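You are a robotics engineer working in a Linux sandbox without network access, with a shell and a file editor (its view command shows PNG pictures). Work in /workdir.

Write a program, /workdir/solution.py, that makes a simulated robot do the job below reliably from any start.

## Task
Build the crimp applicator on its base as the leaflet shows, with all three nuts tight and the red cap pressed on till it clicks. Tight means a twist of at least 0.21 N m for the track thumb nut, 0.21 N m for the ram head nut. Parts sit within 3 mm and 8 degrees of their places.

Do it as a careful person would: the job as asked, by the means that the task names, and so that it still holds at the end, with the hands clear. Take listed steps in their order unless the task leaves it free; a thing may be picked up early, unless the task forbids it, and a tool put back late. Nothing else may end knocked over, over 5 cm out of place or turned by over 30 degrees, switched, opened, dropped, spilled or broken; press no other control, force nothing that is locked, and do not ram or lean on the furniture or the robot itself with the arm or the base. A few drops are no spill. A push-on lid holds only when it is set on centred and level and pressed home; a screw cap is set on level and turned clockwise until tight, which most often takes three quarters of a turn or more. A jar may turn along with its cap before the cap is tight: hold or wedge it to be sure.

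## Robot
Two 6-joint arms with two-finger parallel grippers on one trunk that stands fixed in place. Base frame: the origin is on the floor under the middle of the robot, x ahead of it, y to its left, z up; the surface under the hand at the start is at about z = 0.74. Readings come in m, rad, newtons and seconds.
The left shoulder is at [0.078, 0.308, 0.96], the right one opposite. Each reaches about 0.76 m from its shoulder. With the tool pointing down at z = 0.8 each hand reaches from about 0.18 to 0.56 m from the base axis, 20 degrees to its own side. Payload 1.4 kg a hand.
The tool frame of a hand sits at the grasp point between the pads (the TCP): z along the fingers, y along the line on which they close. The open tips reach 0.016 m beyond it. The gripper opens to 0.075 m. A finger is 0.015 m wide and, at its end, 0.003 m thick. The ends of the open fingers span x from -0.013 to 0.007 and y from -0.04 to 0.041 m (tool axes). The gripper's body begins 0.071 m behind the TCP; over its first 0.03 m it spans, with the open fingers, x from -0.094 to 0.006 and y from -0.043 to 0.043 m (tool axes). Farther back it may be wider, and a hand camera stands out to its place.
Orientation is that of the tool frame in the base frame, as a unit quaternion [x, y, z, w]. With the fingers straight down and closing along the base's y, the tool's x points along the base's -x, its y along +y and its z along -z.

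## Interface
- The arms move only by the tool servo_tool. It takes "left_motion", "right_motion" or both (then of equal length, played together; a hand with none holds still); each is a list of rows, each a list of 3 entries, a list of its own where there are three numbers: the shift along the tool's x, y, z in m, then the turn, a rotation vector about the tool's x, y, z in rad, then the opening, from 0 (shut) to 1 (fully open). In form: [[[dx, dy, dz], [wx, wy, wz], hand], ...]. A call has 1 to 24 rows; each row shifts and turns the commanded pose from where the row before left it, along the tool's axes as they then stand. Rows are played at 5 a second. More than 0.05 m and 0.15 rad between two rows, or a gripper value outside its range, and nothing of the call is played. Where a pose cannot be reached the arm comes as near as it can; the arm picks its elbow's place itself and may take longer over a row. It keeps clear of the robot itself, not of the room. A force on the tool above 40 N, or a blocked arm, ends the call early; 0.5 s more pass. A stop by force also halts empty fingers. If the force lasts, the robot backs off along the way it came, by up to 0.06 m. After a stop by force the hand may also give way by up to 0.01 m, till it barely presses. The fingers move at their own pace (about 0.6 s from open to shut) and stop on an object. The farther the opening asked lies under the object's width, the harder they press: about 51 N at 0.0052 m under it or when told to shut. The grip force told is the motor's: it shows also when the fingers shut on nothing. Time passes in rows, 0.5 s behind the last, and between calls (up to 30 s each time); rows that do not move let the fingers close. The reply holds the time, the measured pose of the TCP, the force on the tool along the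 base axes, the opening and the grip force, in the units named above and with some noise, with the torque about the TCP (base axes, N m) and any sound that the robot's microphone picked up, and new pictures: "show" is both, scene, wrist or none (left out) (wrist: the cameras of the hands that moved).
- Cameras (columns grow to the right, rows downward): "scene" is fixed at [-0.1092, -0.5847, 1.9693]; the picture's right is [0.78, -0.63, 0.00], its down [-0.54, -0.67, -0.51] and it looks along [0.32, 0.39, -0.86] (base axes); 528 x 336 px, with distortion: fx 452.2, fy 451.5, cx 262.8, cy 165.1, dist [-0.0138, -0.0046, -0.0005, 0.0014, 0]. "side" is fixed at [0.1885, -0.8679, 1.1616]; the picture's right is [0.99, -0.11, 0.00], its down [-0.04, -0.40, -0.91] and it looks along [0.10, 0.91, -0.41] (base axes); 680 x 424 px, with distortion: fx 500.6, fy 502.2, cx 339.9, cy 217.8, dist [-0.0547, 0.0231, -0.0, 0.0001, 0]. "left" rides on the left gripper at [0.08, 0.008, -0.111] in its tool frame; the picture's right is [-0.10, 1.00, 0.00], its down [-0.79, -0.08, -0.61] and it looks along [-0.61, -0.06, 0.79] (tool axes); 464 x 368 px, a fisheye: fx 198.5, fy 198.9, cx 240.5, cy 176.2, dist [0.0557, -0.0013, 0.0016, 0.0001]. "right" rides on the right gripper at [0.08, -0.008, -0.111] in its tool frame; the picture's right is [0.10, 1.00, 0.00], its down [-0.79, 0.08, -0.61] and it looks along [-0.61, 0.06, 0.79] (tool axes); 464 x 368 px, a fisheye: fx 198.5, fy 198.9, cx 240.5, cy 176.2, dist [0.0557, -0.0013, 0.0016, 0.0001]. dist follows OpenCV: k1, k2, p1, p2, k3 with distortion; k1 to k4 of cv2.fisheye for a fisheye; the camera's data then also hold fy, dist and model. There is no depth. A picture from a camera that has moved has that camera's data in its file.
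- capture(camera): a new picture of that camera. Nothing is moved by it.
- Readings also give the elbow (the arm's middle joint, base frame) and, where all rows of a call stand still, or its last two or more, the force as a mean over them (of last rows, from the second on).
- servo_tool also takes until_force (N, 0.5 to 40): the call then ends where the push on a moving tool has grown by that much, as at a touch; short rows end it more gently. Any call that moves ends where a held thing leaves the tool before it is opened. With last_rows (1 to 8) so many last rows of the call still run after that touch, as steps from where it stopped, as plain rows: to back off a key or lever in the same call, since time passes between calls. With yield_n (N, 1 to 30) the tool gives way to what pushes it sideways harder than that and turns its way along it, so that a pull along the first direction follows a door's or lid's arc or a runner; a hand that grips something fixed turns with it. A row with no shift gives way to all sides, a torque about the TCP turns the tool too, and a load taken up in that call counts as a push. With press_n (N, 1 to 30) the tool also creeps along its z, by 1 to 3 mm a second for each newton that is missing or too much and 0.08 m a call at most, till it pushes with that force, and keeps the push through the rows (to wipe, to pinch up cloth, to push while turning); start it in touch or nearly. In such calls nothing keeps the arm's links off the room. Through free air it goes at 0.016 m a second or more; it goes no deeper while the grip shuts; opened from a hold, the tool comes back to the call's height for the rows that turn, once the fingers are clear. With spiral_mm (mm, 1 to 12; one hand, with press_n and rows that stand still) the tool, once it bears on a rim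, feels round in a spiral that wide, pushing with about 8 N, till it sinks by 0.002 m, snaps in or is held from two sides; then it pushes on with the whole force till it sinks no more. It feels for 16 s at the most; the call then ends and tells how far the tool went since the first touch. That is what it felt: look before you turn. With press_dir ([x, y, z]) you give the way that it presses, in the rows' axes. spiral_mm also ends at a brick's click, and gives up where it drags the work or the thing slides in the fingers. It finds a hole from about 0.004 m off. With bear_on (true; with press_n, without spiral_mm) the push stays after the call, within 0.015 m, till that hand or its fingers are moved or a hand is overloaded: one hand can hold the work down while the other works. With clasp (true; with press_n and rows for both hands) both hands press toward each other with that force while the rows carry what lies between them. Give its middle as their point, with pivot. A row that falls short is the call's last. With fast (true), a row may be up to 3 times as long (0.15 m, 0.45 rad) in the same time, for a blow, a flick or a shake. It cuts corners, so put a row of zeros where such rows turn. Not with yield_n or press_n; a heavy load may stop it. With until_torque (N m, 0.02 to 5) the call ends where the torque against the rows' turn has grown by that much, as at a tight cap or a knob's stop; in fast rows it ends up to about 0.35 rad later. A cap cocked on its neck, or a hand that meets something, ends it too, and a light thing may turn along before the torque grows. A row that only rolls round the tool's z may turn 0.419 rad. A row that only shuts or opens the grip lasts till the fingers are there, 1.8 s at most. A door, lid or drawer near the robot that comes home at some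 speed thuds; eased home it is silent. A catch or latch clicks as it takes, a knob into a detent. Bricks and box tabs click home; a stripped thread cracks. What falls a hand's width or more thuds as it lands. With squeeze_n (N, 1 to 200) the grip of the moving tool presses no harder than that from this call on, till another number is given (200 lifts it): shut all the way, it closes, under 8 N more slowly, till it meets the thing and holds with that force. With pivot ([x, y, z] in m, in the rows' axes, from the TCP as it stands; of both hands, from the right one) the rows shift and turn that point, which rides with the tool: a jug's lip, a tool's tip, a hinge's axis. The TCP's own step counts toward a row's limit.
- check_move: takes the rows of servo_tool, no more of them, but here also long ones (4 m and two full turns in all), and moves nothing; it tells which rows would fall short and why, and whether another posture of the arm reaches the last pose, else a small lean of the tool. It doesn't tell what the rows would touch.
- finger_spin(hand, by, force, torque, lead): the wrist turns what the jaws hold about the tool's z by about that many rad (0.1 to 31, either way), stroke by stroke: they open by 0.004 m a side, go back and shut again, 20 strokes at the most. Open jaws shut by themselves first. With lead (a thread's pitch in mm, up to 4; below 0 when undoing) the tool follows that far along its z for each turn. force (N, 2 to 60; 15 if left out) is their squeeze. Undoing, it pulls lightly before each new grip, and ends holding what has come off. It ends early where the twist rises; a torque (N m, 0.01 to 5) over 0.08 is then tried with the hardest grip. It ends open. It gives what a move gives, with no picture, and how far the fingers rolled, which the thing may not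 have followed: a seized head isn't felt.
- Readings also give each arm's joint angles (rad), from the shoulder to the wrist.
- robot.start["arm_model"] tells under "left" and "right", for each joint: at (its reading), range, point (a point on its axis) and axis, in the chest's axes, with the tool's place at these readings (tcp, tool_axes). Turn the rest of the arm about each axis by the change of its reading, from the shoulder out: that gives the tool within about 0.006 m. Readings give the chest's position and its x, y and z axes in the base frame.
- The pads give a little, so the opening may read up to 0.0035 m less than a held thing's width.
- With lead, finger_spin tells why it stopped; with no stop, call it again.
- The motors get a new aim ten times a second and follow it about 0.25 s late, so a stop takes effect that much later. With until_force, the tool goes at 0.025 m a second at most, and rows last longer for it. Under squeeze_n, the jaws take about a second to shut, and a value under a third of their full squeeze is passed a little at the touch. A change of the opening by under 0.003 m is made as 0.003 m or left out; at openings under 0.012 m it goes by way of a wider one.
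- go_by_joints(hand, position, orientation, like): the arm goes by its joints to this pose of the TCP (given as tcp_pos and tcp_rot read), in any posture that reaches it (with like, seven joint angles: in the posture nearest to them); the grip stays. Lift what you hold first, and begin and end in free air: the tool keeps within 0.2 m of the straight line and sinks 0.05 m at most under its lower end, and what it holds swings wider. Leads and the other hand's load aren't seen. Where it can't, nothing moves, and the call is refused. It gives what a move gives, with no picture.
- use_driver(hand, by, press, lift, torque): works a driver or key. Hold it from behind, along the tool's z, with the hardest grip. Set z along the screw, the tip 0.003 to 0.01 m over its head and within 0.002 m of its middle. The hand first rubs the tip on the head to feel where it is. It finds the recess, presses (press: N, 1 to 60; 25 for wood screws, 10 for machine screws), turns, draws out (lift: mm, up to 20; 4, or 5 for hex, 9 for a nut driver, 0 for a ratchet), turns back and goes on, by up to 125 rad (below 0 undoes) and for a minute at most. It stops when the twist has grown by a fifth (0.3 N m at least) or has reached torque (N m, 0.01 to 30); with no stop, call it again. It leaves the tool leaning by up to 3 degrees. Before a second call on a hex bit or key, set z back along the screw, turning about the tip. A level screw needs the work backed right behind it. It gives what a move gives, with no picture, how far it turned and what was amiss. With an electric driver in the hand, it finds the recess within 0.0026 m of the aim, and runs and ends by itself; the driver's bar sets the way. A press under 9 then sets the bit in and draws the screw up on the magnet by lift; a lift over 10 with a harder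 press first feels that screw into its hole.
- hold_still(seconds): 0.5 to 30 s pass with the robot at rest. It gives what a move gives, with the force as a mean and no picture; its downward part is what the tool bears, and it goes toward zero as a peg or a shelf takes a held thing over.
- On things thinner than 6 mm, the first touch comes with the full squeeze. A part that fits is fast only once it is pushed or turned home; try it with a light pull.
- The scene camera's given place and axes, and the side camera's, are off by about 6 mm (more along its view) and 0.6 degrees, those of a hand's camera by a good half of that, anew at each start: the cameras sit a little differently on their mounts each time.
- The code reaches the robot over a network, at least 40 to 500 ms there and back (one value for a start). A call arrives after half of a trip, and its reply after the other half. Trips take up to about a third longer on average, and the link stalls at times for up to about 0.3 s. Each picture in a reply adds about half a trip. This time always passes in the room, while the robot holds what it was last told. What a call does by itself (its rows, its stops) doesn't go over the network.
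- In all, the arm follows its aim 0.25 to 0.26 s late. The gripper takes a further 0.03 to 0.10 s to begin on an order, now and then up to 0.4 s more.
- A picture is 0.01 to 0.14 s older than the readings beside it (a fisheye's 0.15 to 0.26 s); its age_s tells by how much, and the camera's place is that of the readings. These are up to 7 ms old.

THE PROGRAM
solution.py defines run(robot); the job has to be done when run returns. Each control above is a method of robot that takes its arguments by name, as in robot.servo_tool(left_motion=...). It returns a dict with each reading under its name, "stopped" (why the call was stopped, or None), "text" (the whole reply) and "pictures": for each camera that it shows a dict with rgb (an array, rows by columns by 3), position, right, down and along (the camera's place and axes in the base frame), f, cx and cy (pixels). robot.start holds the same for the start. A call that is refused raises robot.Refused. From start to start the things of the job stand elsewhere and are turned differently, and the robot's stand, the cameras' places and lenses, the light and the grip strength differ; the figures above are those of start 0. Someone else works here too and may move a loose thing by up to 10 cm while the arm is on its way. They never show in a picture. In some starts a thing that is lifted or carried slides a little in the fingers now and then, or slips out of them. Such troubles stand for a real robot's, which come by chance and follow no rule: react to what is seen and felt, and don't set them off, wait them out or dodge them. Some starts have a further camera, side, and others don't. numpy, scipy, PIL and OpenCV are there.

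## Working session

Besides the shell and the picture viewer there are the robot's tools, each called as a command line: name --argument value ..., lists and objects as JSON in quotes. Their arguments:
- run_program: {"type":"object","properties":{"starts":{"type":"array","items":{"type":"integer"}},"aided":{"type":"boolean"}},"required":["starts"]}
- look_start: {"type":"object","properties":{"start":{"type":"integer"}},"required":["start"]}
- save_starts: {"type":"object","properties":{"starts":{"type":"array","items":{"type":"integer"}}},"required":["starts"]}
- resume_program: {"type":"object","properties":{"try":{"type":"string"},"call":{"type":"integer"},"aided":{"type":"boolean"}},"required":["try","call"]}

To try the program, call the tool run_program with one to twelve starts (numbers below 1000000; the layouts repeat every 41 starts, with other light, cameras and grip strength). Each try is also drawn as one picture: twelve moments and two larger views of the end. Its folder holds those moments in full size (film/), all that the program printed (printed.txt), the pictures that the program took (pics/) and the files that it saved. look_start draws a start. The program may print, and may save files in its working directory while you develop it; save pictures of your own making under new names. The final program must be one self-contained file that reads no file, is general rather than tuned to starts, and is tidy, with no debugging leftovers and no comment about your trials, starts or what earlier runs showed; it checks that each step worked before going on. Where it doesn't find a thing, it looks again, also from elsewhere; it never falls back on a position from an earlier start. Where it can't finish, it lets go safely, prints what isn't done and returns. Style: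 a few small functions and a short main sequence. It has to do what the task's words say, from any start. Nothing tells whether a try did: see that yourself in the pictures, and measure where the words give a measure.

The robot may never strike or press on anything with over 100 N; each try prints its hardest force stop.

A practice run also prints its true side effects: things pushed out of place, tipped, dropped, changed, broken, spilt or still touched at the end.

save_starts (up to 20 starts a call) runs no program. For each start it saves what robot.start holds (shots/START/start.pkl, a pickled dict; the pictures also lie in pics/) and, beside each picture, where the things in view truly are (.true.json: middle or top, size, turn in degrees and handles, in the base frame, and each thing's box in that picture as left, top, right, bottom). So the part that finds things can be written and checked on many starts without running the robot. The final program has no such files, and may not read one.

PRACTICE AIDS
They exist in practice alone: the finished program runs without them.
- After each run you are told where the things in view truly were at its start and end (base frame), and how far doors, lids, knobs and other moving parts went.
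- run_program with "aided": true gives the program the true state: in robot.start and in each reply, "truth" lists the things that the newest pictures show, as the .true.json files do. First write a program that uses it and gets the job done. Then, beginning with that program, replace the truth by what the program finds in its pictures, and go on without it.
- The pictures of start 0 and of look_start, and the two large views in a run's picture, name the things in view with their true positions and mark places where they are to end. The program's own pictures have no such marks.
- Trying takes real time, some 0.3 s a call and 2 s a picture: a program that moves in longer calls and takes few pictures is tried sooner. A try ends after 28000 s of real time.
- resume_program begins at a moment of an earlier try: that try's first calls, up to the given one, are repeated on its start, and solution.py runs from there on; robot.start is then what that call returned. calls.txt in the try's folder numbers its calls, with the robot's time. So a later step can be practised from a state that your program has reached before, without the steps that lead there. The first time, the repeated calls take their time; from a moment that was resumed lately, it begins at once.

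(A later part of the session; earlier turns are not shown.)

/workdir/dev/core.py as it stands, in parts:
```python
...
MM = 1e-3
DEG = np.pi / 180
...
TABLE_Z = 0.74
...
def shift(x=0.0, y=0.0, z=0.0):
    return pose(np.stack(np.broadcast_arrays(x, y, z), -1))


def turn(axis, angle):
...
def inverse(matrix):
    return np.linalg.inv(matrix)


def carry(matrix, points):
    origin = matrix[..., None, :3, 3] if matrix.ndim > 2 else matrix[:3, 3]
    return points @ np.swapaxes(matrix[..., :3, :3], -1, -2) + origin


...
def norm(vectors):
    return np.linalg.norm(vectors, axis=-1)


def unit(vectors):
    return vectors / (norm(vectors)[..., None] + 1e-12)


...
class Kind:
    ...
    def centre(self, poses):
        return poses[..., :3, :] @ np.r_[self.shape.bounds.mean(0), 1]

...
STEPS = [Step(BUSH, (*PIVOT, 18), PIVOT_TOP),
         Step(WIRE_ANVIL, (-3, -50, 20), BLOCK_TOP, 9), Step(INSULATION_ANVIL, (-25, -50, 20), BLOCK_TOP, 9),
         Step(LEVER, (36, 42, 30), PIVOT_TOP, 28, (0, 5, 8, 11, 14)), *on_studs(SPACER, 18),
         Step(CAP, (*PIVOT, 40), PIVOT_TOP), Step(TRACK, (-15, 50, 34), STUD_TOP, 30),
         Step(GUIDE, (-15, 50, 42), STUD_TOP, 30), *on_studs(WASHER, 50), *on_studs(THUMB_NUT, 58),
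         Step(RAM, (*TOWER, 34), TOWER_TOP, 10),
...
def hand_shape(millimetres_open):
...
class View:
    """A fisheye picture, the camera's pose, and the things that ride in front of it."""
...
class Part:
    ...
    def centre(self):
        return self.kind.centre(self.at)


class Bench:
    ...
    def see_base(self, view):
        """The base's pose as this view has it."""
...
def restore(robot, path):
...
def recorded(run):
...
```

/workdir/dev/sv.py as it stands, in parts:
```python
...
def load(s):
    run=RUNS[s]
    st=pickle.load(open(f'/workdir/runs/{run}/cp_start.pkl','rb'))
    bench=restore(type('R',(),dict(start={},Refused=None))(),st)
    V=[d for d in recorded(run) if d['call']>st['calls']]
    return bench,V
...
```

```bash
cd /workdir && python dev/ls.py 037; grep -n "plan\|choices" runs/037_start30/log.txt | tail -12 | cut -c1-250; grep -n "plan\|choices" runs/037_start37/log.txt | tail -5| cut -c1-250; ls runs/037_start37
```

```text
===== 037_start30
65 0.0 pivot bush: B0.73 B0.39 ex.63 pl6.5[L] hv.6 h.52 h.63 h.62 p L-0.1 ~ s0.42/0.22
157 1.0 wire anvil: ex.63 pl6.0[R] hv.58 h.54 h.58 h.51 p p p p p p p h.52 p p p p p p p h.43 p p p p p p p !!the wire anvil does not go in
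236 1.1 wire anvil: h.51 h.53 p p p p L1.1 s0.34/0.22
251 2.0 insulation anvil: ex.37 pl1.9[R] hv.48 h.36 h.38 ~ h.42 p p L0.4 s0.52/0.61 s0.51/0.13
289 3.0 feed lever: ex.62 !!no grasp takes the feed lever to its place
295 3.1 feed lever: ex.61 !!no grasp takes the feed lever to its place
300 3.2 feed lever: ex.59 !!no grasp takes the feed lever to its place
305 3.3 feed lever: ex.60 !!no grasp takes the feed lever to its place
309 3.4 feed lever: ex.58 !!no grasp takes the feed lever to its place
314 3.5 feed lever: ex.61 !!no grasp takes the feed lever to its place
319 3.6 feed lever: ex.61 !!no grasp takes the feed lever to its place
324 3.7 feed lever: ex.61 !!no grasp takes the feed lever to its place
330 END
===== 037_start37
67 0.0 pivot bush: B0.60 B0.46 ex.61 pl2.6[L] hv.67 h.54 h.6 h.6 p L-0.7 s0.44/0.31
148 1.0 wire anvil: ex.57 pl10.2[RR] hv.69 h.61 h.71 DOWN ex.60 pl5.9[R] hv.6 h.59 h.63 h.66 p p p p p p p h.58 p p p p p p p h.51 p p p p p L0.1 s0.41/0.28
240 2.0 insulation anvil: ex.44 pl1.5[R] hv.53 h.32 h.61 h.49 p p p p p p p h.52 p p p p L0.3 s0.51/0.41
293 3.0 feed lever: ex.82 pl2.7[L] hv.71 h.71 ~ h.66 h.69 p L-0.7 s0.63/0.40
323 4.0 track spacer: ex.46 pl1.2[L] hv.38 h.46 h.54 p L0.2 s0.46/0.50
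353 5.0 track spacer: ex.48 pl2.5[R] hv.66 h.57 h.65 p L-2.8 s0.66/0.39
387 6.0 red cap: ex.70 pl4.5[L] hv.6 h.51 h.47 h.44 p snap'] p s0.44/0.29
421 7.0 feed track: ex.42 !!no grasp takes the feed track to its place
426 7.1 feed track: ex.50 !!no grasp takes the feed track to its place
431 7.2 feed track: ex.48 !!no grasp takes the feed track to its place
435 7.3 feed track: ex.50 !!no grasp takes the feed track to its place
439 7.4 feed track: ex.48 !!no grasp takes the feed track to its place
443 7.5 feed track: ex.51 !!no grasp takes the feed track to its place
448 7.6 feed track: ex.47 !!no grasp takes the feed track to its place
452 7.7 feed track: ex.48 !!no grasp takes the feed track to its place
458 END
39: 164   choices [(0.74, 0.63, 'L', 0), (0.73, 0.62, 'L', 0), (0.65, 0.63, 'f', 0), (0.65, 0.62, 'f', 0), (0.4, 0.3, 'L', 90)]
41: 164 plan wire anvil 6.0 [('right', 1, 0, -37.5, [0.58, -0.1, 0.76], [0.0, 0.0, 1.0])]
93: 257   choices [(0.55, 0.37, 'L', 0), (0.5, 0.37, 'f', 0), (0.41, 0.36, 'f', 1), (0.36, 0.22, 'L', 89), (0.35, 0.24, 'L', 0)]
95: 258 plan insulation anvil 1.9 [('right', 0, 1, 7.5, [0.56, -0.1, 0.76], [0.0, 0.0, 1.0])]
121: 294   choices [(0.6, 0.62, 'f', 30), (0.51, 0.49, 'f', 29), (0.42, 0.41, 'f', 30), (0.23, 0.12, 'L', 0), (0.2, 0.11, 'L', 0)]
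125: 299   choices [(0.61, 0.61, 'f', 30), (0.58, 0.61, 'f', 30), (0.51, 0.46, 'f', 29), (0.37, 0.26, 'L', 0), (0.36, 0.23, 'L', 0)]
129: 304   choices [(0.58, 0.59, 'f', 29), (0.57, 0.59, 'f', 30), (0.48, 0.47, 'f', 29), (0.28, 0.19, 'L', 0), (0.28, 0.2, 'L', 0)]
133: 309   choices [(0.63, 0.6, 'f', 30), (0.58, 0.6, 'f', 30), (0.45, 0.4, 'f', 29), (0.38, 0.26, 'L', 0), (0.36, 0.25, 'L', 0)]
137: 314   choices [(0.57, 0.58, 'f', 30), (0.56, 0.58, 'f', 30), (0.48, 0.47, 'f', 29), (0.28, 0.19, 'L', 0), (0.26, 0.17, 'L', 0)]
141: 318   choices [(0.61, 0.61, 'f', 30), (0.58, 0.61, 'f', 30), (0.34, 0.24, 'L', 0), (0.31, 0.22, 'L', 0), (0.27, 0.2, 'L', 0)]
145: 323   choices [(0.58, 0.61, 'f', 30), (0.58, 0.6, 'f', 30), (0.5, 0.48, 'f', 29), (0.25, 0.17, 'L', 0), (0.25, 0.14, 'L', 0)]
149: 328   choices [(0.58, 0.61, 'f', 30), (0.37, 0.32, 'f', 42), (0.33, 0.25, 'L', 0), (0.28, 0.21, 'L', 0), (0.26, 0.22, 'f', 0)]
202: 439   choices [(0.59, 0.5, 'f', 17), (0.5, 0.32, 'L', 0), (0.38, 0.34, 'f', 14), (0.31, 0.19, 'L', 0), (0.29, 0.2, 'L', 0)]
206: 443   choices [(0.58, 0.48, 'f', 18), (0.51, 0.33, 'L', 0), (0.27, 0.14, 'L', 0), (0.24, 0.14, 'f', 5), (0.21, 0.11, 'L', 0)]
210: 448   choices [(0.62, 0.51, 'f', 18), (0.6, 0.51, 'f', 18), (0.51, 0.33, 'L', 0), (0.5, 0.3, 'L', 0), (0.21, 0.13, 'f', 1)]
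214: 452   choices [(0.57, 0.47, 'f', 18), (0.5, 0.32, 'L', 0), (0.29, 0.18, 'L', 0), (0.25, 0.15, 'f', 7), (0.23, 0.14, 'f', 14)]
218: 456   choices [(0.58, 0.48, 'f', 18), (0.55, 0.46, 'f', 18), (0.51, 0.33, 'L', 0), (0.49, 0.33, 'L', 0), (0.2, 0.12, 'f', 3)]
calls.txt
cp_0.pkl
cp_1.pkl
cp_2.pkl
cp_3.pkl
cp_4.pkl
cp_5.pkl
cp_6.pkl
cp_start.pkl
film
film.png
log.txt
pics
printed.txt
sheet0.png
sheet1.png
sheet2.png
solution.py
truth.pkl
views.pkl
```

View /workdir/runs/037_start37/sheet2.png

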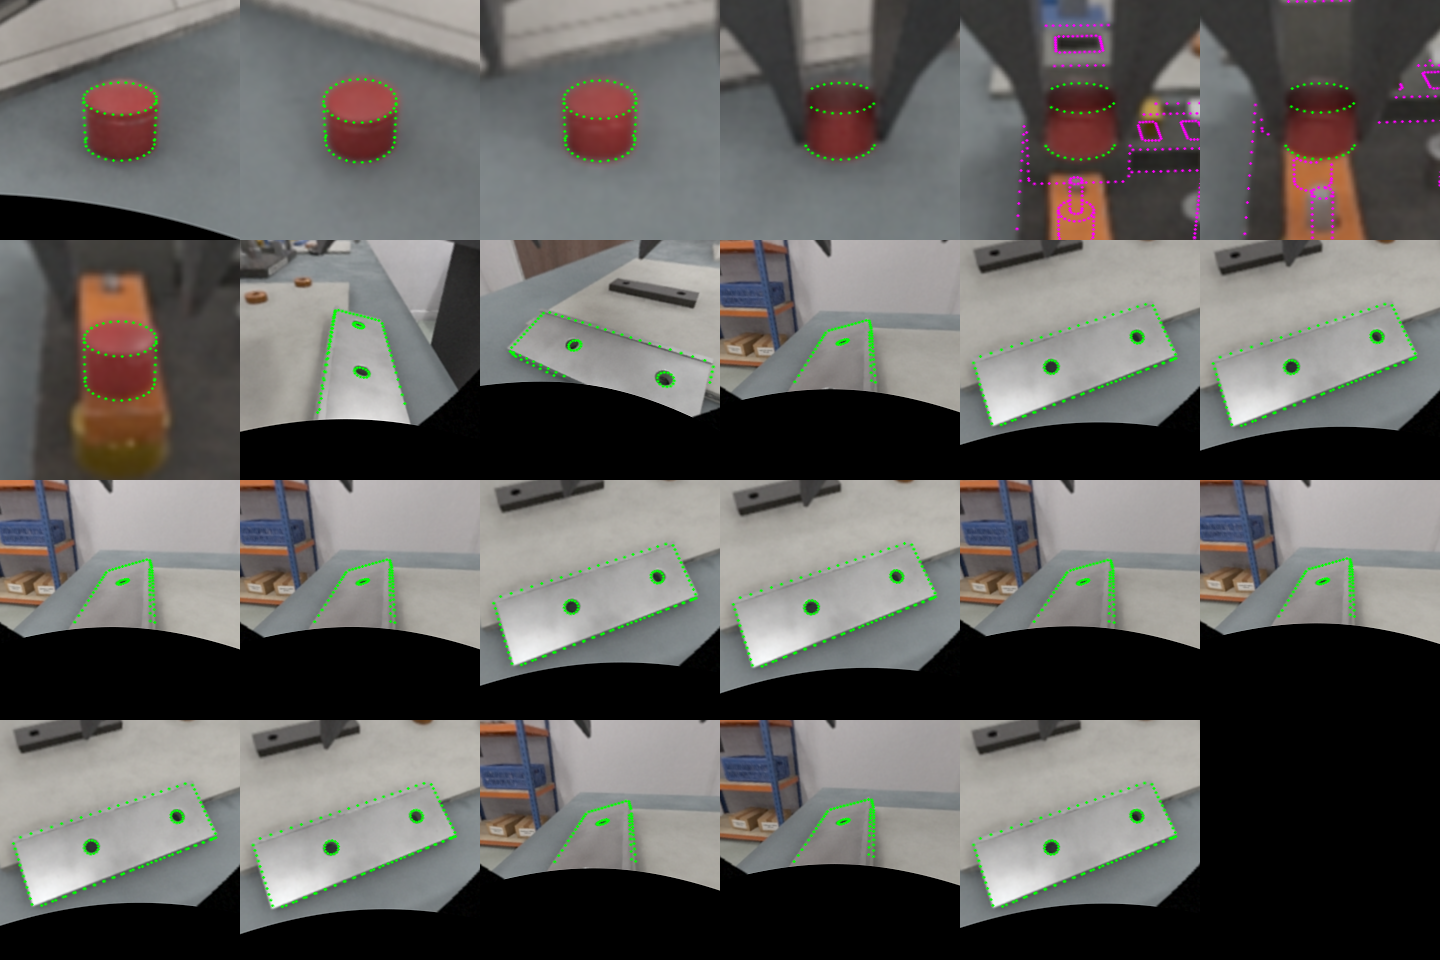

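View /workdir/runs/037_start30/sheet1.png

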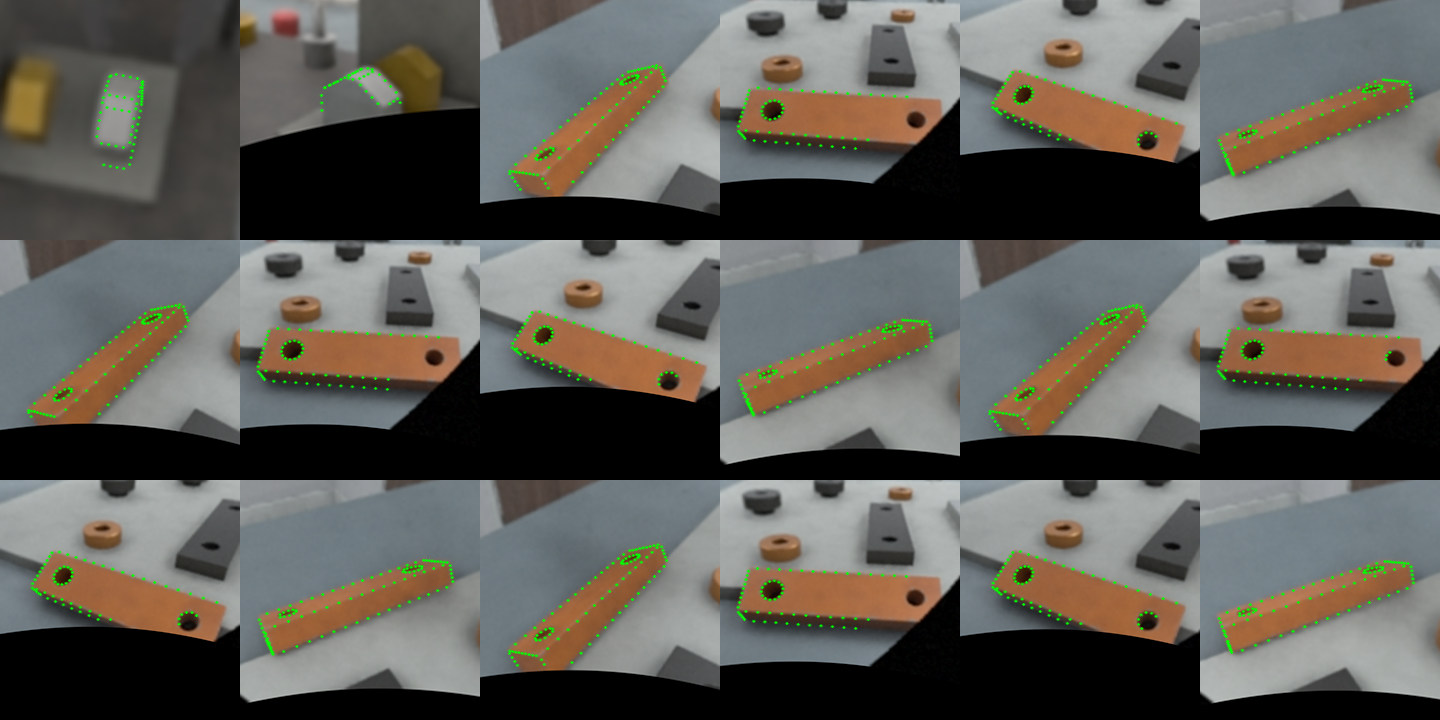

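```bash
cd /workdir && sed -n 42,112p runs/037_start30/log.txt | cut -c1-200
```

```text
 168   hover 0.58 77 [0.4  0.41 0.08 0.03 0.07 0.32]
 169    reach [ 0.82 -0.66 -0.66  0.13 -0.04 -0.16] [0.7 0.9 1.1]
 169   shut [ 0.73 -1.69  0.98  0.07 -0.06 -0.05] width 16.9 of 18.0
 171   held 0.54 43 [-0.1   0.08 -0.31 -0.14  0.45  0.09]
 172   lifted [-0.35  0.47 36.17  0.15 -0.15  0.25] [ 1.3 -0.3 -1.4] w 16.9
 175   base 0.42 737 [-0.86 -0.14 -0.41 -0.05 -0.01  0.02]
 175   held 0.58 46 [ 0.47 -0.04 -0.26 -0.12  0.56  0.15]
 177   base 0.36 687 [-0.89 -1.4  -0.57 -0.26 -0.23 -0.16]
 177   slid? 0.39 0.51 [ 1.55 -0.17 -3.13  0.23  2.03  0.22]
 177   held 0.51 47 [ 1.55 -0.17 -3.13  0.23  2.03  0.22]
 179   peck aim [0. 0. 0.] got [-0.05 -1.62  0.07] h -0.9 F [-1.6  0.   5.1]
 181   peck aim [-0.03  0.11 -0.33] got [-0.51 -0.26 -0.1 ] h -0.6 F [-2.5 -1.7  5.2]
 183   peck aim [0.32 0.29 0.16] got [0.96 1.58 0.41] h -0.6 F [-0.8  0.1  6.1]
 186   peck aim [ 0.27 -0.03 -0.12] got [ 0.31  0.96 -0.07] h -0.3 F [-1.8 -1.5  4.4]
 188   peck aim [ 0.64 -0.38 -0.12] got [-0.01 -0.21 -0.03] h -0.4 F [-2.2 -0.4  4.5]
 190   peck aim [-1.51  0.7   0.37] got [-0.6   0.08  0.31] h -0.6 F [ 0.2 -0.5  6.5]
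 193   peck aim [ 1.35 -0.53  0.13] got [ 1.57 -0.59  0.24] h -0.6 F [-1.3 -0.8  6.3]
 196   base 0.35 681 [-0.78 -1.25  0.58 -0.2  -0.28 -0.06]
 196   held 0.52 48 [-0.17  0.05  0.24 -0.03 -0.02  0.08]
 198   peck aim [0. 0. 0.] got [-0.77 -1.69  0.15] h -1.5 F [-0.4 -0.1  6.9]
 201   peck aim [ 0.05 -0.07  0.06] got [-0.52 -1.35  0.03] h -1.2 F [-4.8 -2.8  6.6]
 203   peck aim [0.08 0.24 0.13] got [-0.42  0.02  0.27] h -0.9 F [-1.1 -0.1  6.2]
 206   peck aim [0.7  0.39 0.14] got [-0.81  1.39  0.11] h -0.8 F [-1.9 -1.5  5.8]
 208   peck aim [ 0.99  0.24 -0.01] got [-0.99  1.12  0.19] h -1.1 F [-4.6 -1.   7.2]
 211   peck aim [ 0.99  0.24 -0.01] got [-0.37  0.36  0.18] h -0.7 F [-4.3 -1.2  5.9]
 213   peck aim [ 1.17  0.22 -0.15] got [-0.41  0.21  0.16] h -0.9 F [-2.5 -0.2  7.1]
 216   base 0.38 676 [ 0.03 -1.82  0.51 -0.15 -0.32 -0.17]
 216   held 0.43 50 [-0.32  0.13  0.39  0.06 -0.03  0.06]
 220   peck aim [0. 0. 0.] got [-0.53 -0.75  0.1 ] h -1.0 F [-4.5 -1.5  7.7]
 223   peck aim [ 0.05 -0.07  0.06] got [-2.22 -0.09  0.23] h -0.6 F [-4.3 -1.3  7.3]
 225   peck aim [ 0.13  0.22 -0.06] got [-2.58  0.45  0.12] h -0.4 F [-3.2 -0.5  6.5]
 228   peck aim [ 0.13  0.22 -0.06] got [-2.52 -0.78 -0.03] h -0.1 F [-2.1 -0.2  6.7]
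 231   peck aim [ 0.13  0.22 -0.06] got [-1.85 -0.89 -0.13] h -0.3 F [-3.2  0.7  9.4]
 233   peck aim [ 0.18  0.21 -0.16] got [-1.94  0.21 -0.11] h -0.5 F [-3.4  0.   8.2]
 235   peck aim [ 0.27 -0.03 -0.12] got [-2.17  0.03 -0.15] h -0.6 F [-4.3 -1.9  7.9]
 236 TROUBLE the wire anvil does not go in
 236 STEP 1 wire anvil attempt 1
 238   base 0.4 720 [-0.92 -0.15  0.49 -0.04  0.07  0.07]
 238   slid? 0.3 0.51 [-3.3   0.12  5.41  0.17 -2.51  0.12]
 238   held 0.51 46 [-3.3   0.12  5.41  0.17 -2.51  0.12]
 240   base 0.35 683 [-1.38 -0.85 -0.97 -0.14 -0.01  0.03]
 240   held 0.53 46 [ 0.04  0.   -0.19  0.04 -0.02  0.01]
 242   peck aim [0. 0. 0.] got [ 1.23 -1.54  0.1 ] h -0.7 F [-1.3 -0.4  5.1]
 244   peck aim [-0.12  0.28 -0.06] got [ 0.36  0.81 -0.23] h -0.4 F [-1.8 -1.1  5.7]
 246   peck aim [-0.55 -0.1  -0.01] got [ 0.46 -0.31 -0.07] h -0.2 F [-0.2  0.1  5.6]
 248   peck aim [-1.14  0.21 -0.34] got [-3.23 -1.24 -0.27] h -8.5 F [ 0.3 -0.6  4. ]
 249   lower [-2.31 -0.66 -0.37] h 1.1 F [-2.5 -2.1  5.3]
 251   base 0.37 665 [-0.78 -0.72  0.42 -0.21 -0.31 -0.02]
 251   seat 51 [ 0.01 -0.1   0.39  0.09  0.16  0.09] [0.34 0.22 0.13 0.2  0.12]
 251 CHECKPOINT 1 184
 251 STEP 2 insulation anvil attempt 0
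 257   choices [(0.55, 0.37, 'L', 0), (0.5, 0.37, 'f', 0), (0.41, 0.36, 'f', 1), (0.36, 0.22, 'L', 89), (0.35, 0.24, 'L', 0)]
 258   examined insulation anvil 0.37 127 moved 1.7 True board 0.38 362 TRUTH d [-14.  -13.   -0.3] tilt 0/0
 258 plan insulation anvil 1.9 [('right', 0, 1, 7.5, [0.56, -0.1, 0.76], [0.0, 0.0, 1.0])]
 261   hover 0.48 60 [ 0.09 -0.25  0.23 -0.02  0.01  0.54]
 262    reach [-1.08 -2.34 -0.09  0.51 -0.06  0.15] [-0.2 -0.2  1.4]
 263    reach [-0.52  0.37 -0.74 -0.13  0.02 -0.03] [ 0.9  0.6 -1. ]
 263   shut [-0.52  0.79 -1.17 -0.1  -0.01 -0.27] width 7.1 of 8.0
 264   slid? 0.36 0.42 [ 1.69  0.12 -2.58 -0.34 -0.13 -0.53]
 264   held 0.36 48 [ 0.35  0.14 -0.2  -0.22  0.18 -0.1 ]
 266   lifted [ 0.91 -0.22 35.77 -0.06 -0.08 -0.04] [-1.2  1.2 -1.1] w 7.1
 272   base first 0.17 495 [-0.12  1.05 -0.88 -0.67  0.16 -0.19]
 272   base 0.41 498 [ 4.18  2.27  2.17 -0.16  0.58  0.05]
 272   slid? 0.38 0.43 [ 1.2  -0.17 -2.51  0.13 -0.58 -0.59]
 272   held 0.38 48 [ 0.05 -0.06 -0.2   0.    0.04 -0.09]
 274   not at rest [ 0.01 -0.53  0.25 -0.13 -0.   -0.02]
 275   base 0.36 451 [2.4  0.91 1.1  0.03 0.07 0.04]
 276   slid? 0.42 0.48 [ 1.1  -0.13 -2.38  0.13 -2.31 -0.05]
 276   held 0.42 50 [ 0.68 -0.03 -0.12  0.03 -0.23  0.04]
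 278   peck aim [0. 0. 0.] got [-4.76 -2.76 -0.07] h -2.6 F [-3.2 -0.1  2.7]
 280   peck aim [ 0.05 -0.07  0.06] got [-2.24 -2.09  0.08] h -9.2 F [1.9 0.8 3.6]
```

View /workdir/runs/037_start30/sheet0.png

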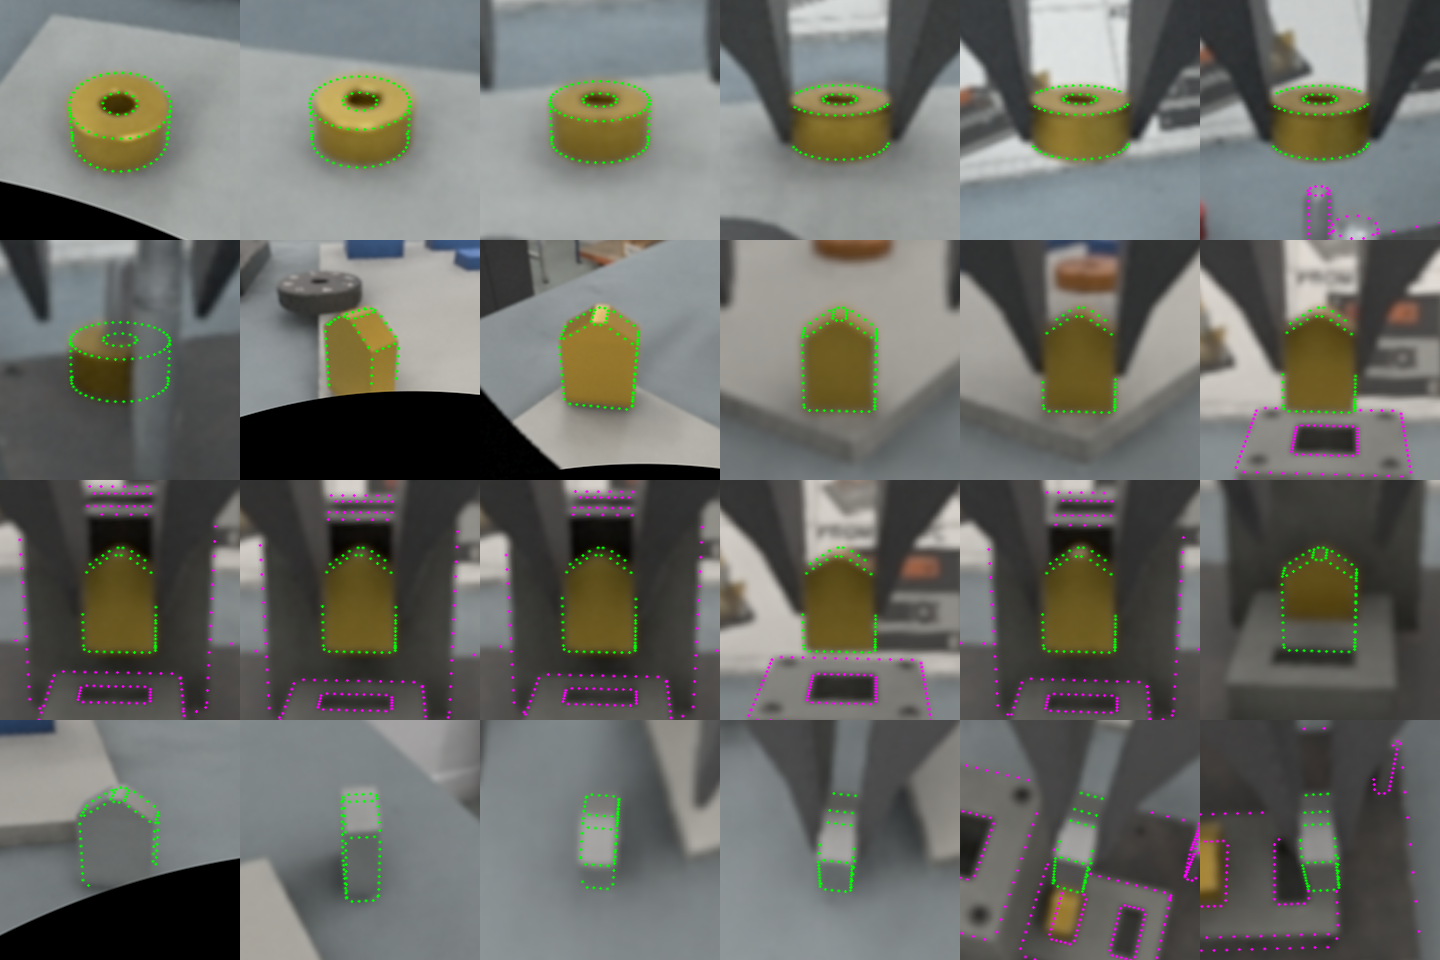

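```bash
cd /workdir && awk '/STEP 1 /,/STEP 3 /' runs/037_start37/log.txt | grep -v choices | cut -c1-170 | sed 's/  */ /g'
```

```text
 148 STEP 1 wire anvil attempt 0
 156 examined wire anvil 0.57 147 moved 2.8 True board 0.59 406 TRUTH d [-9.7 -9.1 -0.6] tilt 0/0
 157 plan wire anvil 10.2 [('right', 0, 2, 0.0, [0.32, 0.0, 0.74], [0.0, 0.0, 1.0]), ('right', 1, 0, -37.5, [0.48, -0.05, 0.76], [0.0, 0.0, 1.0])]
 161 hover 0.69 78 [ 1.14 -0.97 0.08 0.07 -0.11 0.9 ]
 162 reach [ 0.2 -0.19 0.46 0.46 0.17 0.02] [ 0.3 0.2 -0.2]
 163 shut [ 0.21 -1.04 1.51 0.29 0.06 -0.36] width 7.3 of 8.0
 164 held 0.61 48 [ 0.68 0.16 0.11 -0.36 -0.16 -0.06]
 165 lifted [-0.19 -0.15 36.7 0.01 -0.32 0.34] [ 0.2 -0.2 -1.6] w 7.3
 168 held 0.71 48 [ 0.01 -0.01 0. -0.17 -0.17 -0.11]
 170 set down [ 0.98 -0.83 0.2 0.05 -0.12 0.05] [-0.1 -0.7 2.9]
 176 examined wire anvil 0.60 141 moved 0.6 True board 0.00 0 TRUTH d [-2.9 -9.4 -0.5] tilt 0/0
 176 plan wire anvil 5.9 [('right', 1, 0, -37.5, [0.48, -0.05, 0.76], [0.0, 0.0, 1.0])]
 179 hover 0.6 77 [ 1.19 -0.49 0.13 -0.07 0.03 -0.08]
 180 reach [ 1.39 -0.09 -0.67 -0.02 0. 0.22] [-1.2 -1.1 1.3]
 181 shut [ 1.47 -0.11 -0.67 0.01 0.11 0.16] width 16.9 of 18.0
 182 held 0.59 45 [ 0.14 -0.27 -0.23 0.22 0.33 -0.03]
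 183 lifted [-0.07 -1.09 36.12 -0.04 -0.16 -0.05] [-0.3 0.1 -1.4] w 16.9
 187 base 0.48 733 [-0.08 -0.67 -0.51 -0.13 0.01 -0.06]
 187 held 0.63 45 [ 0.16 0.06 -0.22 -0.07 -0.04 0.1 ]
 189 base 0.43 684 [-0.07 -0.28 -0.88 -0.26 -0.13 -0.15]
 189 held 0.66 43 [-0.34 -0.13 0.01 0.13 -0.27 0.02]
 191 peck aim [0. 0. 0.] got [-0.1 0.31 -0.06] h -0.6 F [-0.4 -0.1 5.9]
 193 peck aim [ 0.27 -0.03 -0.12] got [ 0.41 0.07 -0. ] h -0.5 F [-2.6 -1.6 5.9]
 195 peck aim [ 0.07 -0.3 -0.05] got [0.3 0.51 0.15] h -0.5 F [-0.6 -0.5 6.1]
 197 peck aim [-0.1 -0.88 0.05] got [-0.38 -0.44 0.23] h -0.4 F [-1.5 -1. 4. ]
 199 peck aim [ 1.17 0.22 -0.15] got [ 1.71 2.02 -0.12] h -0.7 F [-1.5 -1. 6.3]
 201 peck aim [-1.76 0.04 0.41] got [-1.66 0.4 0.38] h -0.4 F [-1.1 -0.6 5.3]
 203 peck aim [ 0.31 -1.38 -0.2 ] got [-0.05 -0.18 -0.13] h -0.5 F [-2.2 -0.9 5. ]
 206 base 0.41 677 [-0.42 0.51 -0.07 -0.19 -0.09 -0. ]
 206 held 0.58 43 [-0.1 -0.01 0.07 0.06 0.02 0.06]
 208 peck aim [0. 0. 0.] got [-1.34 -0.5 0.06] h -1.0 F [-1.3 -0.9 4.4]
 210 peck aim [ 0.05 -0.07 0.06] got [0.48 0.97 0.09] h -0.7 F [-1.8 -2.5 5.5]
 213 peck aim [-0.28 -0.29 -0.14] got [-0.18 0.28 -0.23] h -0.5 F [-1. -0.6 6.2]
 215 peck aim [ 0. -0.63 0.09] got [-0.92 -0.09 0.05] h -0.9 F [-2.9 -1.4 5.8]
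 217 peck aim [ 0.68 -0.53 0.1 ] got [-0.65 -0.74 0.13] h -0.6 F [-1.8 0.1 5.8]
 220 peck aim [ 1.09 -0.53 0.21] got [ 1.18 -0.25 0.25] h -0.6 F [-1.1 -0.9 5. ]
 223 peck aim [-1.26 1.04 -0.61] got [-0.82 -0.11 -0.7 ] h -0.7 F [-0.5 -0.5 5.5]
 226 base 0.42 675 [-0.61 -0.04 -1.11 -0.22 -0. -0. ]
 226 held 0.51 45 [-0.42 0.07 0.49 0.02 -0.19 0.1 ]
 228 peck aim [0. 0. 0.] got [ 0.05 -0.7 -0.01] h 0.3 F [-0.6 -0.4 5.5]
 230 peck aim [-0.46 0.43 0.05] got [-0.33 -0.76 -0.04] h 0.1 F [-1.8 -1.3 5.8]
 232 peck aim [-0.25 0.76 -0.08] got [ 0.57 0.72 -0.04] h 0.1 F [-1.7 -0.9 4. ]
 234 peck aim [-1.16 0.6 -0.24] got [-0.97 1.36 -0.44] h 0.3 F [-0.8 -0.7 5.3]
 236 peck aim [-1.47 -0.18 -0.25] got [-3.85 -0.87 -0.22] h -9.0 F [1.6 0.4 2.5]
 238 lower [-2.89 -0.76 -0.26] h 0.1 F [-1. 0.6 4.9]
 240 base 0.43 670 [-0.1 0.2 -0.12 -0.23 -0.22 -0.04]
 240 seat 51 [ 0.01 -0.14 0.53 0.7 -0.08 -0.47] [0.41 0.28 0.17 0.22 0.13]
 240 CHECKPOINT 1 171
 240 STEP 2 insulation anvil attempt 0
 246 examined insulation anvil 0.44 152 moved 1.8 True board 0.48 739 TRUTH d [-13.6 -9.8 -0.4] tilt 0/0
 247 plan insulation anvil 1.5 [('right', 0, 1, 0.0, [0.46, -0.04, 0.76], [0.0, 0.0, 1.0])]
 250 hover 0.53 78 [ 0.13 1.36 -0.01 0.06 -0.09 0.62]
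 251 reach [ 1.3 -1.18 1.51 0.08 0.26 -0. ] [-0.2 -1.1 0.3]
 252 reach [-1.14 0.58 -1.94 -0.34 -0.34 0.25] [-0.1 -0.2 -1.1]
 252 reach [-1.46 -0.13 1.14 0.11 -0.26 -0.15] [ 0.2 -0.5 0.4]
 253 shut [-1.42 0.16 1.05 -0.05 -0.19 -0.38] width 7.3 of 8.0
 254 slid? 0.32 0.39 [-9.33 0.05 -2.96 -0.01 -1.36 -0.12]
 254 held 0.32 51 [ 0.6 -0.08 -0.08 -0.01 0.32 -0.08]
 255 lifted [ 0.17 -0.25 36.2 -0.03 -0.29 0. ] [-0.2 0.4 -0.9] w 7.3
 260 base 0.48 535 [-0.72 1.86 -0.46 0.14 0.1 0.21]
 260 held 0.61 51 [-0.01 -0.08 -0.17 0.06 -0.13 -0.13]
 262 base 0.39 403 [-0.53 2.87 0.57 0.28 0.16 0.28]
 262 held 0.49 51 [-0.04 0.02 -0.03 -0.06 -0.18 -0.06]
 264 peck aim [0. 0. 0.] got [-0.45 -0.22 0.22] h -1.3 F [-1.7 -1.3 5.5]
 266 peck aim [ 0.09 0.45 -0.01] got [1.05 0.34 0.13] h -0.1 F [-0.8 -1.1 5.3]
 268 peck aim [-0.52 0.54 -0.3 ] got [ 0.6 1.57 -0.38] h -0.0 F [2.5 3. 7.9]
 271 peck aim [-0.73 0.3 0.1 ] got [-1.71 1.15 0.17] h -0.0 F [0.7 0. 5.5]
 273 peck aim [-0.44 -0.04 -0.05] got [-0.5 0.14 0.09] h -0.1 F [1.3 1.4 7.4]
 276 peck aim [ 0.37 -0.49 -0.33] got [ 1.21 -0.9 -0.32] h -0.4 F [1.9 0.9 7.8]
 278 peck aim [-2.04 -0.27 0.46] got [-2.52 0.5 0.43] h -0.4 F [-3.6 -2.6 5.4]
 281 base 0.42 428 [-0.02 0.93 -0.42 0.08 0.08 0.13]
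 281 held 0.52 51 [-0.04 0.03 0.08 -0.11 -0.11 -0.06]
 283 peck aim [0. 0. 0.] got [0.53 0.65 0.13] h 0.5 F [2.4 1.7 7.5]
 286 peck aim [-0.28 -0.29 -0.14] got [ 0.2 0.6 -0.11] h -0.0 F [1.6 1.6 7.3]
 288 peck aim [-0.64 -0.53 -0.1 ] got [-1.08 0.42 0.07] h 0.1 F [ 0.3 -0.1 6.2]
 289 peck aim [-0.01 -0.79 0.01] got [-0.47 -1.36 0.2 ] h -9.1 F [1.1 0.7 4. ]
 291 lower [-0.15 -1.16 0.2 ] h 0.3 F [-2.6 -0.7 5. ]
 293 base 0.43 474 [0.47 0.16 0.44 0.03 0.14 0.15]
 293 seat 52 [-0.05 -0.03 0.14 0.26 0.21 -0.32] [0.51 0.41 0.4 0.39 0.38]
 293 CHECKPOINT 2 210
 293 STEP 3 feed lever attempt 0
```

```bash
cd /workdir && grep -l "spiral_mm" dev/*.py runs/*/solution.py | head; grep -l "spiral" runs/*/calls.txt | head; grep -h -i "spiral" runs/*/printed.txt runs/*/log.txt 2>/dev/null | head -20 | cut -c1-300; tail -3 runs/037_start37/calls.txt | cut -c1-300; grep CHECKP runs/037_start3*/log.txt
```

```text
dev/x5.py
runs/019_start37/solution.py
runs/021_start37/solution.py
runs/022_start37/solution.py
runs/023_start37/solution.py
  75 spiral from [0.41 0.63 4.22] to [  0.12  -0.3  -51.61] real 15.1 sim 21.0 None [-0.7, 1.7, 5.4] ['the left tool went since the first touch: [0.0002, 0.0001, 0.0002]']
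  92 spiral from [ 2.05 -1.64  5.15] to [ 3.41 -3.35  1.18] real 12.4 sim 17.6 None [-2.4, 0.9, 5.0] ['the left tool went since the first touch: [0.0006, -0.0003, 0.0002]']
 107 spiral from [ 0.04 -1.36  3.95] to [ 0.5  -2.84  1.03] real 12.3 sim 17.6 None [4.2, -0.2, 5.5] ['the left tool went since the first touch: [0.0006, -0.0002, 0.0002]']
 114 spiral from [0.02 1.69 3.34] to [  0.47   1.54 -51.16] real 3.8 sim 7.2 stopped in row 3 (left hand): it sank and bears again, or is held from two sides; the commanded pose is now the measured one [0.9, -0.4, 0.4] ['the left tool went since the first touch: [0.0005, 0.0003, -0.0376]', 'stopped 
 129 spiral from [ 2.04 -1.49  1.68] to [ 2.34 -2.56  0.64] real 10.8 sim 17.5 None [-1.0, 1.4, 5.4] ['the left tool went since the first touch: [0.0006, -0.0002, 0.0002]']
 143 spiral from [2.68 0.24 2.98] to [ 6.6  -3.07  1.02] real 10.8 sim 17.7 None [1.4, 0.0, 6.7] ['the left tool went since the first touch: [0.0006, -0.0002, 0.0002]']
 152 spiral from [-0.63  1.97  5.12] to [  0.49   1.1  -51.08] real 5.8 sim 8.1 stopped in row 3 (left hand): it sank and bears again, or is held from two sides; the commanded pose is now the measured one [0.1, 0.4, 0.0] ['the left tool went since the first touch: [0.001, -0.0007, -0.0526]', 'stoppe
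336 815.3 s servo_tool
337 816.3 s servo_tool
338 820.8 s servo_tool
runs/037_start30/log.txt:  65 CHECKPOINT start 52
runs/037_start30/log.txt: 157 CHECKPOINT 0 124
runs/037_start30/log.txt: 251 CHECKPOINT 1 184
runs/037_start30/log.txt: 289 CHECKPOINT 2 214
runs/037_start37/log.txt:  67 CHECKPOINT start 49
runs/037_start37/log.txt: 148 CHECKPOINT 0 105
runs/037_start37/log.txt: 240 CHECKPOINT 1 171
runs/037_start37/log.txt: 293 CHECKPOINT 2 210
runs/037_start37/log.txt: 323 CHECKPOINT 3 234
runs/037_start37/log.txt: 353 CHECKPOINT 4 254
runs/037_start37/log.txt: 387 CHECKPOINT 5 278
runs/037_start37/log.txt: 421 CHECKPOINT 6 304
```

```bash
cd /workdir && for d in runs/02[4-9]* runs/03[0-6]*; do [ -f $d/log.txt ] && grep -q peck $d/log.txt && { echo -n "$d: "; awk '/STEP|step|plan/{ if(n) printf "%s=%d ", name, n; n=0; name=$3" "$4" "$5 } /peck/{n++} END{printf "%s=%d\n", name, n}' $d/log.txt; }; done 2>&1 | cut -c1-500; cat dev/x7.py | head -50
```

```text
runs/025_start37: =4
runs/026_start37: =6
runs/027_start37: =7
runs/028_start37: =5
runs/029_start37: =1
runs/030_start37: no direct plan=1
runs/031_start37: wire anvil 8.0=1 insulation anvil 2.8=1 ram 3.2 [('right',=4 wire crimper 2.9=1 insulation crimper 2.6=3 wire dial 0.7=24
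runs/032_start37: ram 1.0 [('right',=1 wire crimper 3.1=1 insulation crimper 2.7=1 wire dial 0.8=5 insulation dial 3.9=1 guard 5.3 [('right',=1 head nut 1.9=1
runs/036_start30: pivot bush 6.4=1 wire anvil 16.7=0
runs/036_start4: pivot bush 2.1=2 wire anvil 8.5=1 insulation anvil 2.7=1 insulation anvil 3.2=2 insulation anvil 2.6=1 feed lever 1.1=1


def run(robot):
    bench = restore(robot, "/workdir/runs/016_start37/cp_3.pkl")
    robot = bench.arms[0].robot
    step = STEPS[4]
    part = [p for p in bench.loose if p.kind is step.kind][0]
    arm, m = pick(bench, part, step, 4)
    spin = part.kind.alike[m]
    def hand_for(base, height):
        return base @ shift(z=(height - step.place[2]) * MM) @ step.seat @ spin @ inverse(part.in_hand)
    arm.travel(arm.joints_for(hand_for(bench.base, step.entry + 22)), bench.obstacles(arm))
    arm.glide(hand_for(bench.base, step.entry + 10), pace=5 * MM)
    base = measure(bench, arm, part)
    point = (inverse(spin) if False else part.in_hand @ inverse(spin))[:3, 3]
    rng = np.random.default_rng(0)
    SH = np.array([0, 1, 0, 0, 0, 0])
    target = carry(hand_for(base, step.entry), point)
    def arc_miss():
        pts = carry(arm.hand_at(arm.joints + np.array([0, 0.01])[:, None] * SH, arm.slack), point[None])[:, 0]
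        return pts[0] + (pts[1] - pts[0]) * (target[2] - pts[0, 2]) / (pts[1, 2] - pts[0, 2]) - target, pts[0, 2] - target[2]
    for n in range(26):
        off = np.r_[rng.uniform(-2.2, 2.2, 2) * MM, 0] * (n > 5)
        q = arm.joints_for(pose(off) @ hand_for(base, step.entry))
        q = arm.joints_for(pose(off) @ hand_for(base, step.entry) @ inverse(arm.hand_at(q, 1.0)) @ arm.hand_at(q))
        up = q - 0.7 * DEG * SH
        t0 = time.time()
        arm.send(up + arm.droop + FRICTION * np.array([-2.5, -2.5, -0.5, 1, 1, 0])[:, None], rest=0)
        arm.pass_through(up - DEG)
        arm.read(arm.reply)
        err = arm.joints - up
        arm.droop = arm.droop - err * (0.8 if n == 0 else 0.4)
        pre, height = arc_miss()
        arm.send(q + arm.droop + SH * (FRICTION[1] + np.array([-0.5, 0, 0.4, 0.8])[:, None] * DEG), rest=1)
        arm.read(arm.reply)
        post = carry(arm.hand, point) - target
        note("err", err / DEG, "miss-off", (pre - off)[:2] / MM, "h %.1f" % (height / MM), "pre", pre[:2] / MM, "post", post / MM, "IN" if post[2] < -2.5 * MM else "", "%.1f" % (time.time() - t0))
        if post[2] < -1 * MM:
            arm.send([arm.joints_for(hand_for(base, step.entry + 5)) + arm.droop - SH * FRICTION], rest=0)
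    measure(bench, arm, part)
    save("sheet.png", tiles(IMS, 6))
```

```bash
cd /workdir && cat > dev/t21.py <<'EOF'
from core import *
import core
core.note=lambda *a,**k:None
class R: start={}; Refused=Exception
def true_base(truth):
    t=[t for t in truth if 'base' in t['name']]
    return None if not t else shift(*t[0]['centre'][:2],TABLE_Z)@turn('z',(t[0]['yaw']+90)*DEG)
for run in sys.argv[1:]:
    V=recorded(run); kinds={s.kind.name:s.kind for s in STEPS}
    tb=true_base(pickle.load(open(f'/workdir/runs/{run}/truth.pkl','rb')))
    cps=sorted((pickle.load(open(f,'rb'))['calls'],f) for f in __import__('glob').glob(f'/workdir/runs/{run}/cp_*.pkl'))
    for i,d in enumerate(V):
        if not d['load']: continue
        bench=restore(R,[f for c,f in cps if c<=d['call']][-1])
        kind=kinds[d['load'][0]]
        nxt=V[i+1]['load'][1] if i+1<len(V) and V[i+1]['load'] else None
        at=d['hand']@d['load'][1]
        if norm((inverse(bench.base)@at)[:2,3]/[0.07,0.11])>1.4: continue
        view=View(d['picture'],d['at'],[(hand_shape(round(d['width']/MM)),d['hand']),(kind.shape,at)])
        try: base=bench.see_base(view)
        except Surprise: continue
        t=[t for t in d['truth'] if all(w in t['name'] for w in (kind.name.split()[0],kind.name.split()[-1]))]
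        if not t: print(d['call'],kind.name,'no truth'); continue
        t=min(t,key=lambda t:-t['centre'][2])
        true=carry(inverse(tb),np.array(t['centre']))
        e0=kind.centre(inverse(base)@at)
        ray=inverse(base)[:3,:3]@unit(kind.centre(at)-view.eye)
        print(d['call'],kind.name,'before',(e0-true)/MM,'after',None if nxt is None else (kind.centre(inverse(base)@d['hand']@nxt)-true)/MM,'ray',ray,'tilt',t.get('tilt'),'%.0f'%(np.arccos(abs((inverse(base)@at)[2,2]))/DEG))
EOF
cd dev && OMP_NUM_THREADS=1 python t21.py 037_start37 037_start30
```

```text
97 pivot bush before [ 0.48 -0.55  0.03] after [ 0.47 -0.58  0.01] ray [ 0.18  0.5  -0.84] tilt 1 1
99 pivot bush before [-0.06 -0.61 -0.13] after None ray [ 0.2   0.49 -0.85] tilt 2 1
139 wire anvil before [-2.62 -0.2   1.33] after [-2.89 -0.17  1.41] ray [ 0.93  0.05 -0.36] tilt 1 1
141 wire anvil before [-1.85 -0.61  1.09] after [-2.59 -0.77  1.64] ray [ 0.93  0.04 -0.35] tilt 1 0
151 wire anvil before [-3.15 -0.77  1.48] after [-4.58 -0.86  2.06] ray [ 0.94  0.05 -0.35] tilt 0 0
161 wire anvil before [-3.7  -0.6   2.24] after None ray [ 0.94  0.05 -0.34] tilt 1 1
189 insulation anvil before [ 0.17 -0.85  1.22] after [ 0.24 -0.87  1.39] ray [-0.04  0.53 -0.85] tilt 0 0
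191 insulation anvil before [ 0.14 -0.71  1.64] after [ 0.21 -1.52  2.97] ray [-0.05  0.53 -0.85] tilt 1 0
201 insulation anvil before [-0.23 -1.47  2.14] after None ray [-0.04  0.53 -0.85] tilt 0 0
226 feed lever before [ 0.46 -0.27 -0.35] after [ 0.45  0.13 -0.01] ray [-0.07 -0.72 -0.69] tilt 1 1
228 feed lever before [ 0.32 -0.03 -0.35] after None ray [-0.06 -0.73 -0.68] tilt 0 0
248 track spacer before [-0.06  0.31  0.64] after None ray [ 0.19  0.51 -0.84] tilt 1 0
272 track spacer before [-0.49 -0.45 -1.47] after None ray [-0.08 -0.01 -1.  ] tilt 3 0
297 red cap no truth
299 red cap no truth
115 pivot bush before [0.08 0.27 0.59] after [-0.35  0.41  0.63] ray [ 0.89 -0.29 -0.34] tilt 1 0
117 pivot bush before [0.34 0.21 0.76] after None ray [ 0.89 -0.29 -0.34] tilt 1 1
141 wire anvil before [1.   0.02 0.52] after [ 0.6  -0.07  0.43] ray [ 0.94  0.05 -0.34] tilt 1 0
143 wire anvil before [ 0.57 -0.42 -0.26] after [-3.58 -0.65  1.75] ray [ 0.94  0.05 -0.34] tilt 1 0
153 wire anvil before [-2.95 -0.22  1.83] after [-5.   -0.32  2.49] ray [ 0.95  0.05 -0.3 ] tilt 3 0
163 wire anvil before [-5.15 -1.09  2.77] after [-6.2  -1.05  3.18] ray [ 0.95  0.05 -0.3 ] tilt 3 0
173 wire anvil before [-6.61 -0.94  3.27] after [-1.18 -0.8   1.3 ] ray [ 0.95  0.06 -0.3 ] tilt 3 0
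175 wire anvil before [-1.23 -0.64  1.14] after None ray [ 0.93  0.06 -0.35] tilt 0 1
201 insulation anvil before [ 0.37 -1.31 -1.37] after [ 0.29 -1.3  -1.17] ray [ 0.12 -0.39 -0.91] tilt 5 5
204 insulation anvil before [ 0.16 -0.7  -0.42] after None ray [-0.01 -0.43 -0.9 ] tilt 5 4
```

```bash
cd /workdir && for d in runs/02[6-9]* runs/03[0-7]*; do [ -f $d/log.txt ] && grep -q peck $d/log.txt && { echo -n "$d: "; awk '/plan/{printf "\n   %s %s:", $3,$4; k=0} /held/{k=0} /peck/{ for(i=1;i<=NF;i++) if($i=="h") { if(k<2||$(i+1)<-3) printf " %s", $(i+1)}; k++ } END{print ""}' $d/log.txt; }; done 2>&1 | cut -c1-200; python - <<'EOF'
import pickle,numpy as np
np.set_printoptions(precision=3,suppress=True,linewidth=200)
for r in ('037_start37','037_start30','036_start4'):
    s=pickle.load(open(f'/workdir/runs/{r}/cp_start.pkl','rb'))
    for a in s['arms']: print(r,a['side'],np.degrees(a['tuning'][6:12]),np.degrees(a['tuning'][12:18]))
EOF
```

```text
runs/026_start37:  -8.2 -14.7 -13.7 -13.0 -14.1
runs/027_start37:  1.6 1.6 -3.9 -4.0 -4.0
runs/028_start37:  1.9 0.3 -5.6
runs/029_start37:  -4.5
runs/030_start37: 
   no direct: -10.3
runs/031_start37: 
   wire anvil:
   wire anvil: -9.5
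   insulation anvil: -10.1
   ram 3.2: -0.8 0.2 -22.1
   wire crimper: -24.0
   insulation crimper: 13.0 10.4 -14.5
   wire dial: 19.0 16.9
runs/032_start37: 
   ram 1.0: -14.8
   wire crimper: -13.2
   insulation crimper: -8.3
   wire dial: -0.9 0.1 -12.5
   insulation dial: -15.8
   guard 5.3: -12.9
   head nut: -3.7
runs/036_start30: 
   pivot bush: -15.0
   wire anvil:
   wire anvil:
runs/036_start4: 
   pivot bush: -0.6 -9.4
   wire anvil:
   wire anvil:
   wire anvil: -8.6
   insulation anvil: -10.7
   insulation anvil: -1.4 -9.7
   insulation anvil: -7.6
   feed lever: -12.7
runs/037_start30: 
   pivot bush: -15.8
   wire anvil: -0.9 -0.6 -1.5 -1.2 -1.0 -0.6 -0.7 -0.4 -8.5
   insulation anvil: -2.6 -9.2
runs/037_start37: 
   pivot bush: -18.5
   wire anvil:
   wire anvil: -0.6 -0.5 -1.0 -0.7 0.3 0.1 -9.0
   insulation anvil: -1.3 -0.1 0.5 -0.0 -9.1
   feed lever: -17.0
   track spacer: -12.8
   track spacer: -16.2
   red cap: 0.1 -8.7
037_start37 left [ 0.     0.08  -0.059  0.743  0.54   0.   ] [0.081 0.011 0.025 0.002 0.079 0.069]
037_start37 right [-0.     0.066 -0.123  0.875  0.674  0.   ] [ 0.122 -0.    -0.013 -0.017 -0.051 -0.024]
037_start30 left [ 0.     0.02  -0.035  0.433  1.001  0.   ] [0.13  0.029 0.013 0.033 0.031 0.022]
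037_start30 right [ 0.     0.014 -0.06   0.649  0.853  0.   ] [ 0.172  0.02   0.026 -0.015 -0.032  0.032]
036_start4 left [-0.     0.072 -0.167  0.874  0.77   0.   ] [ 0.084 -0.001  0.026  0.04   0.034  0.072]
036_start4 right [0.    0.057 0.053 0.456 0.399 0.   ] [ 0.06  -0.004 -0.035 -0.017  0.009  0.064]
```

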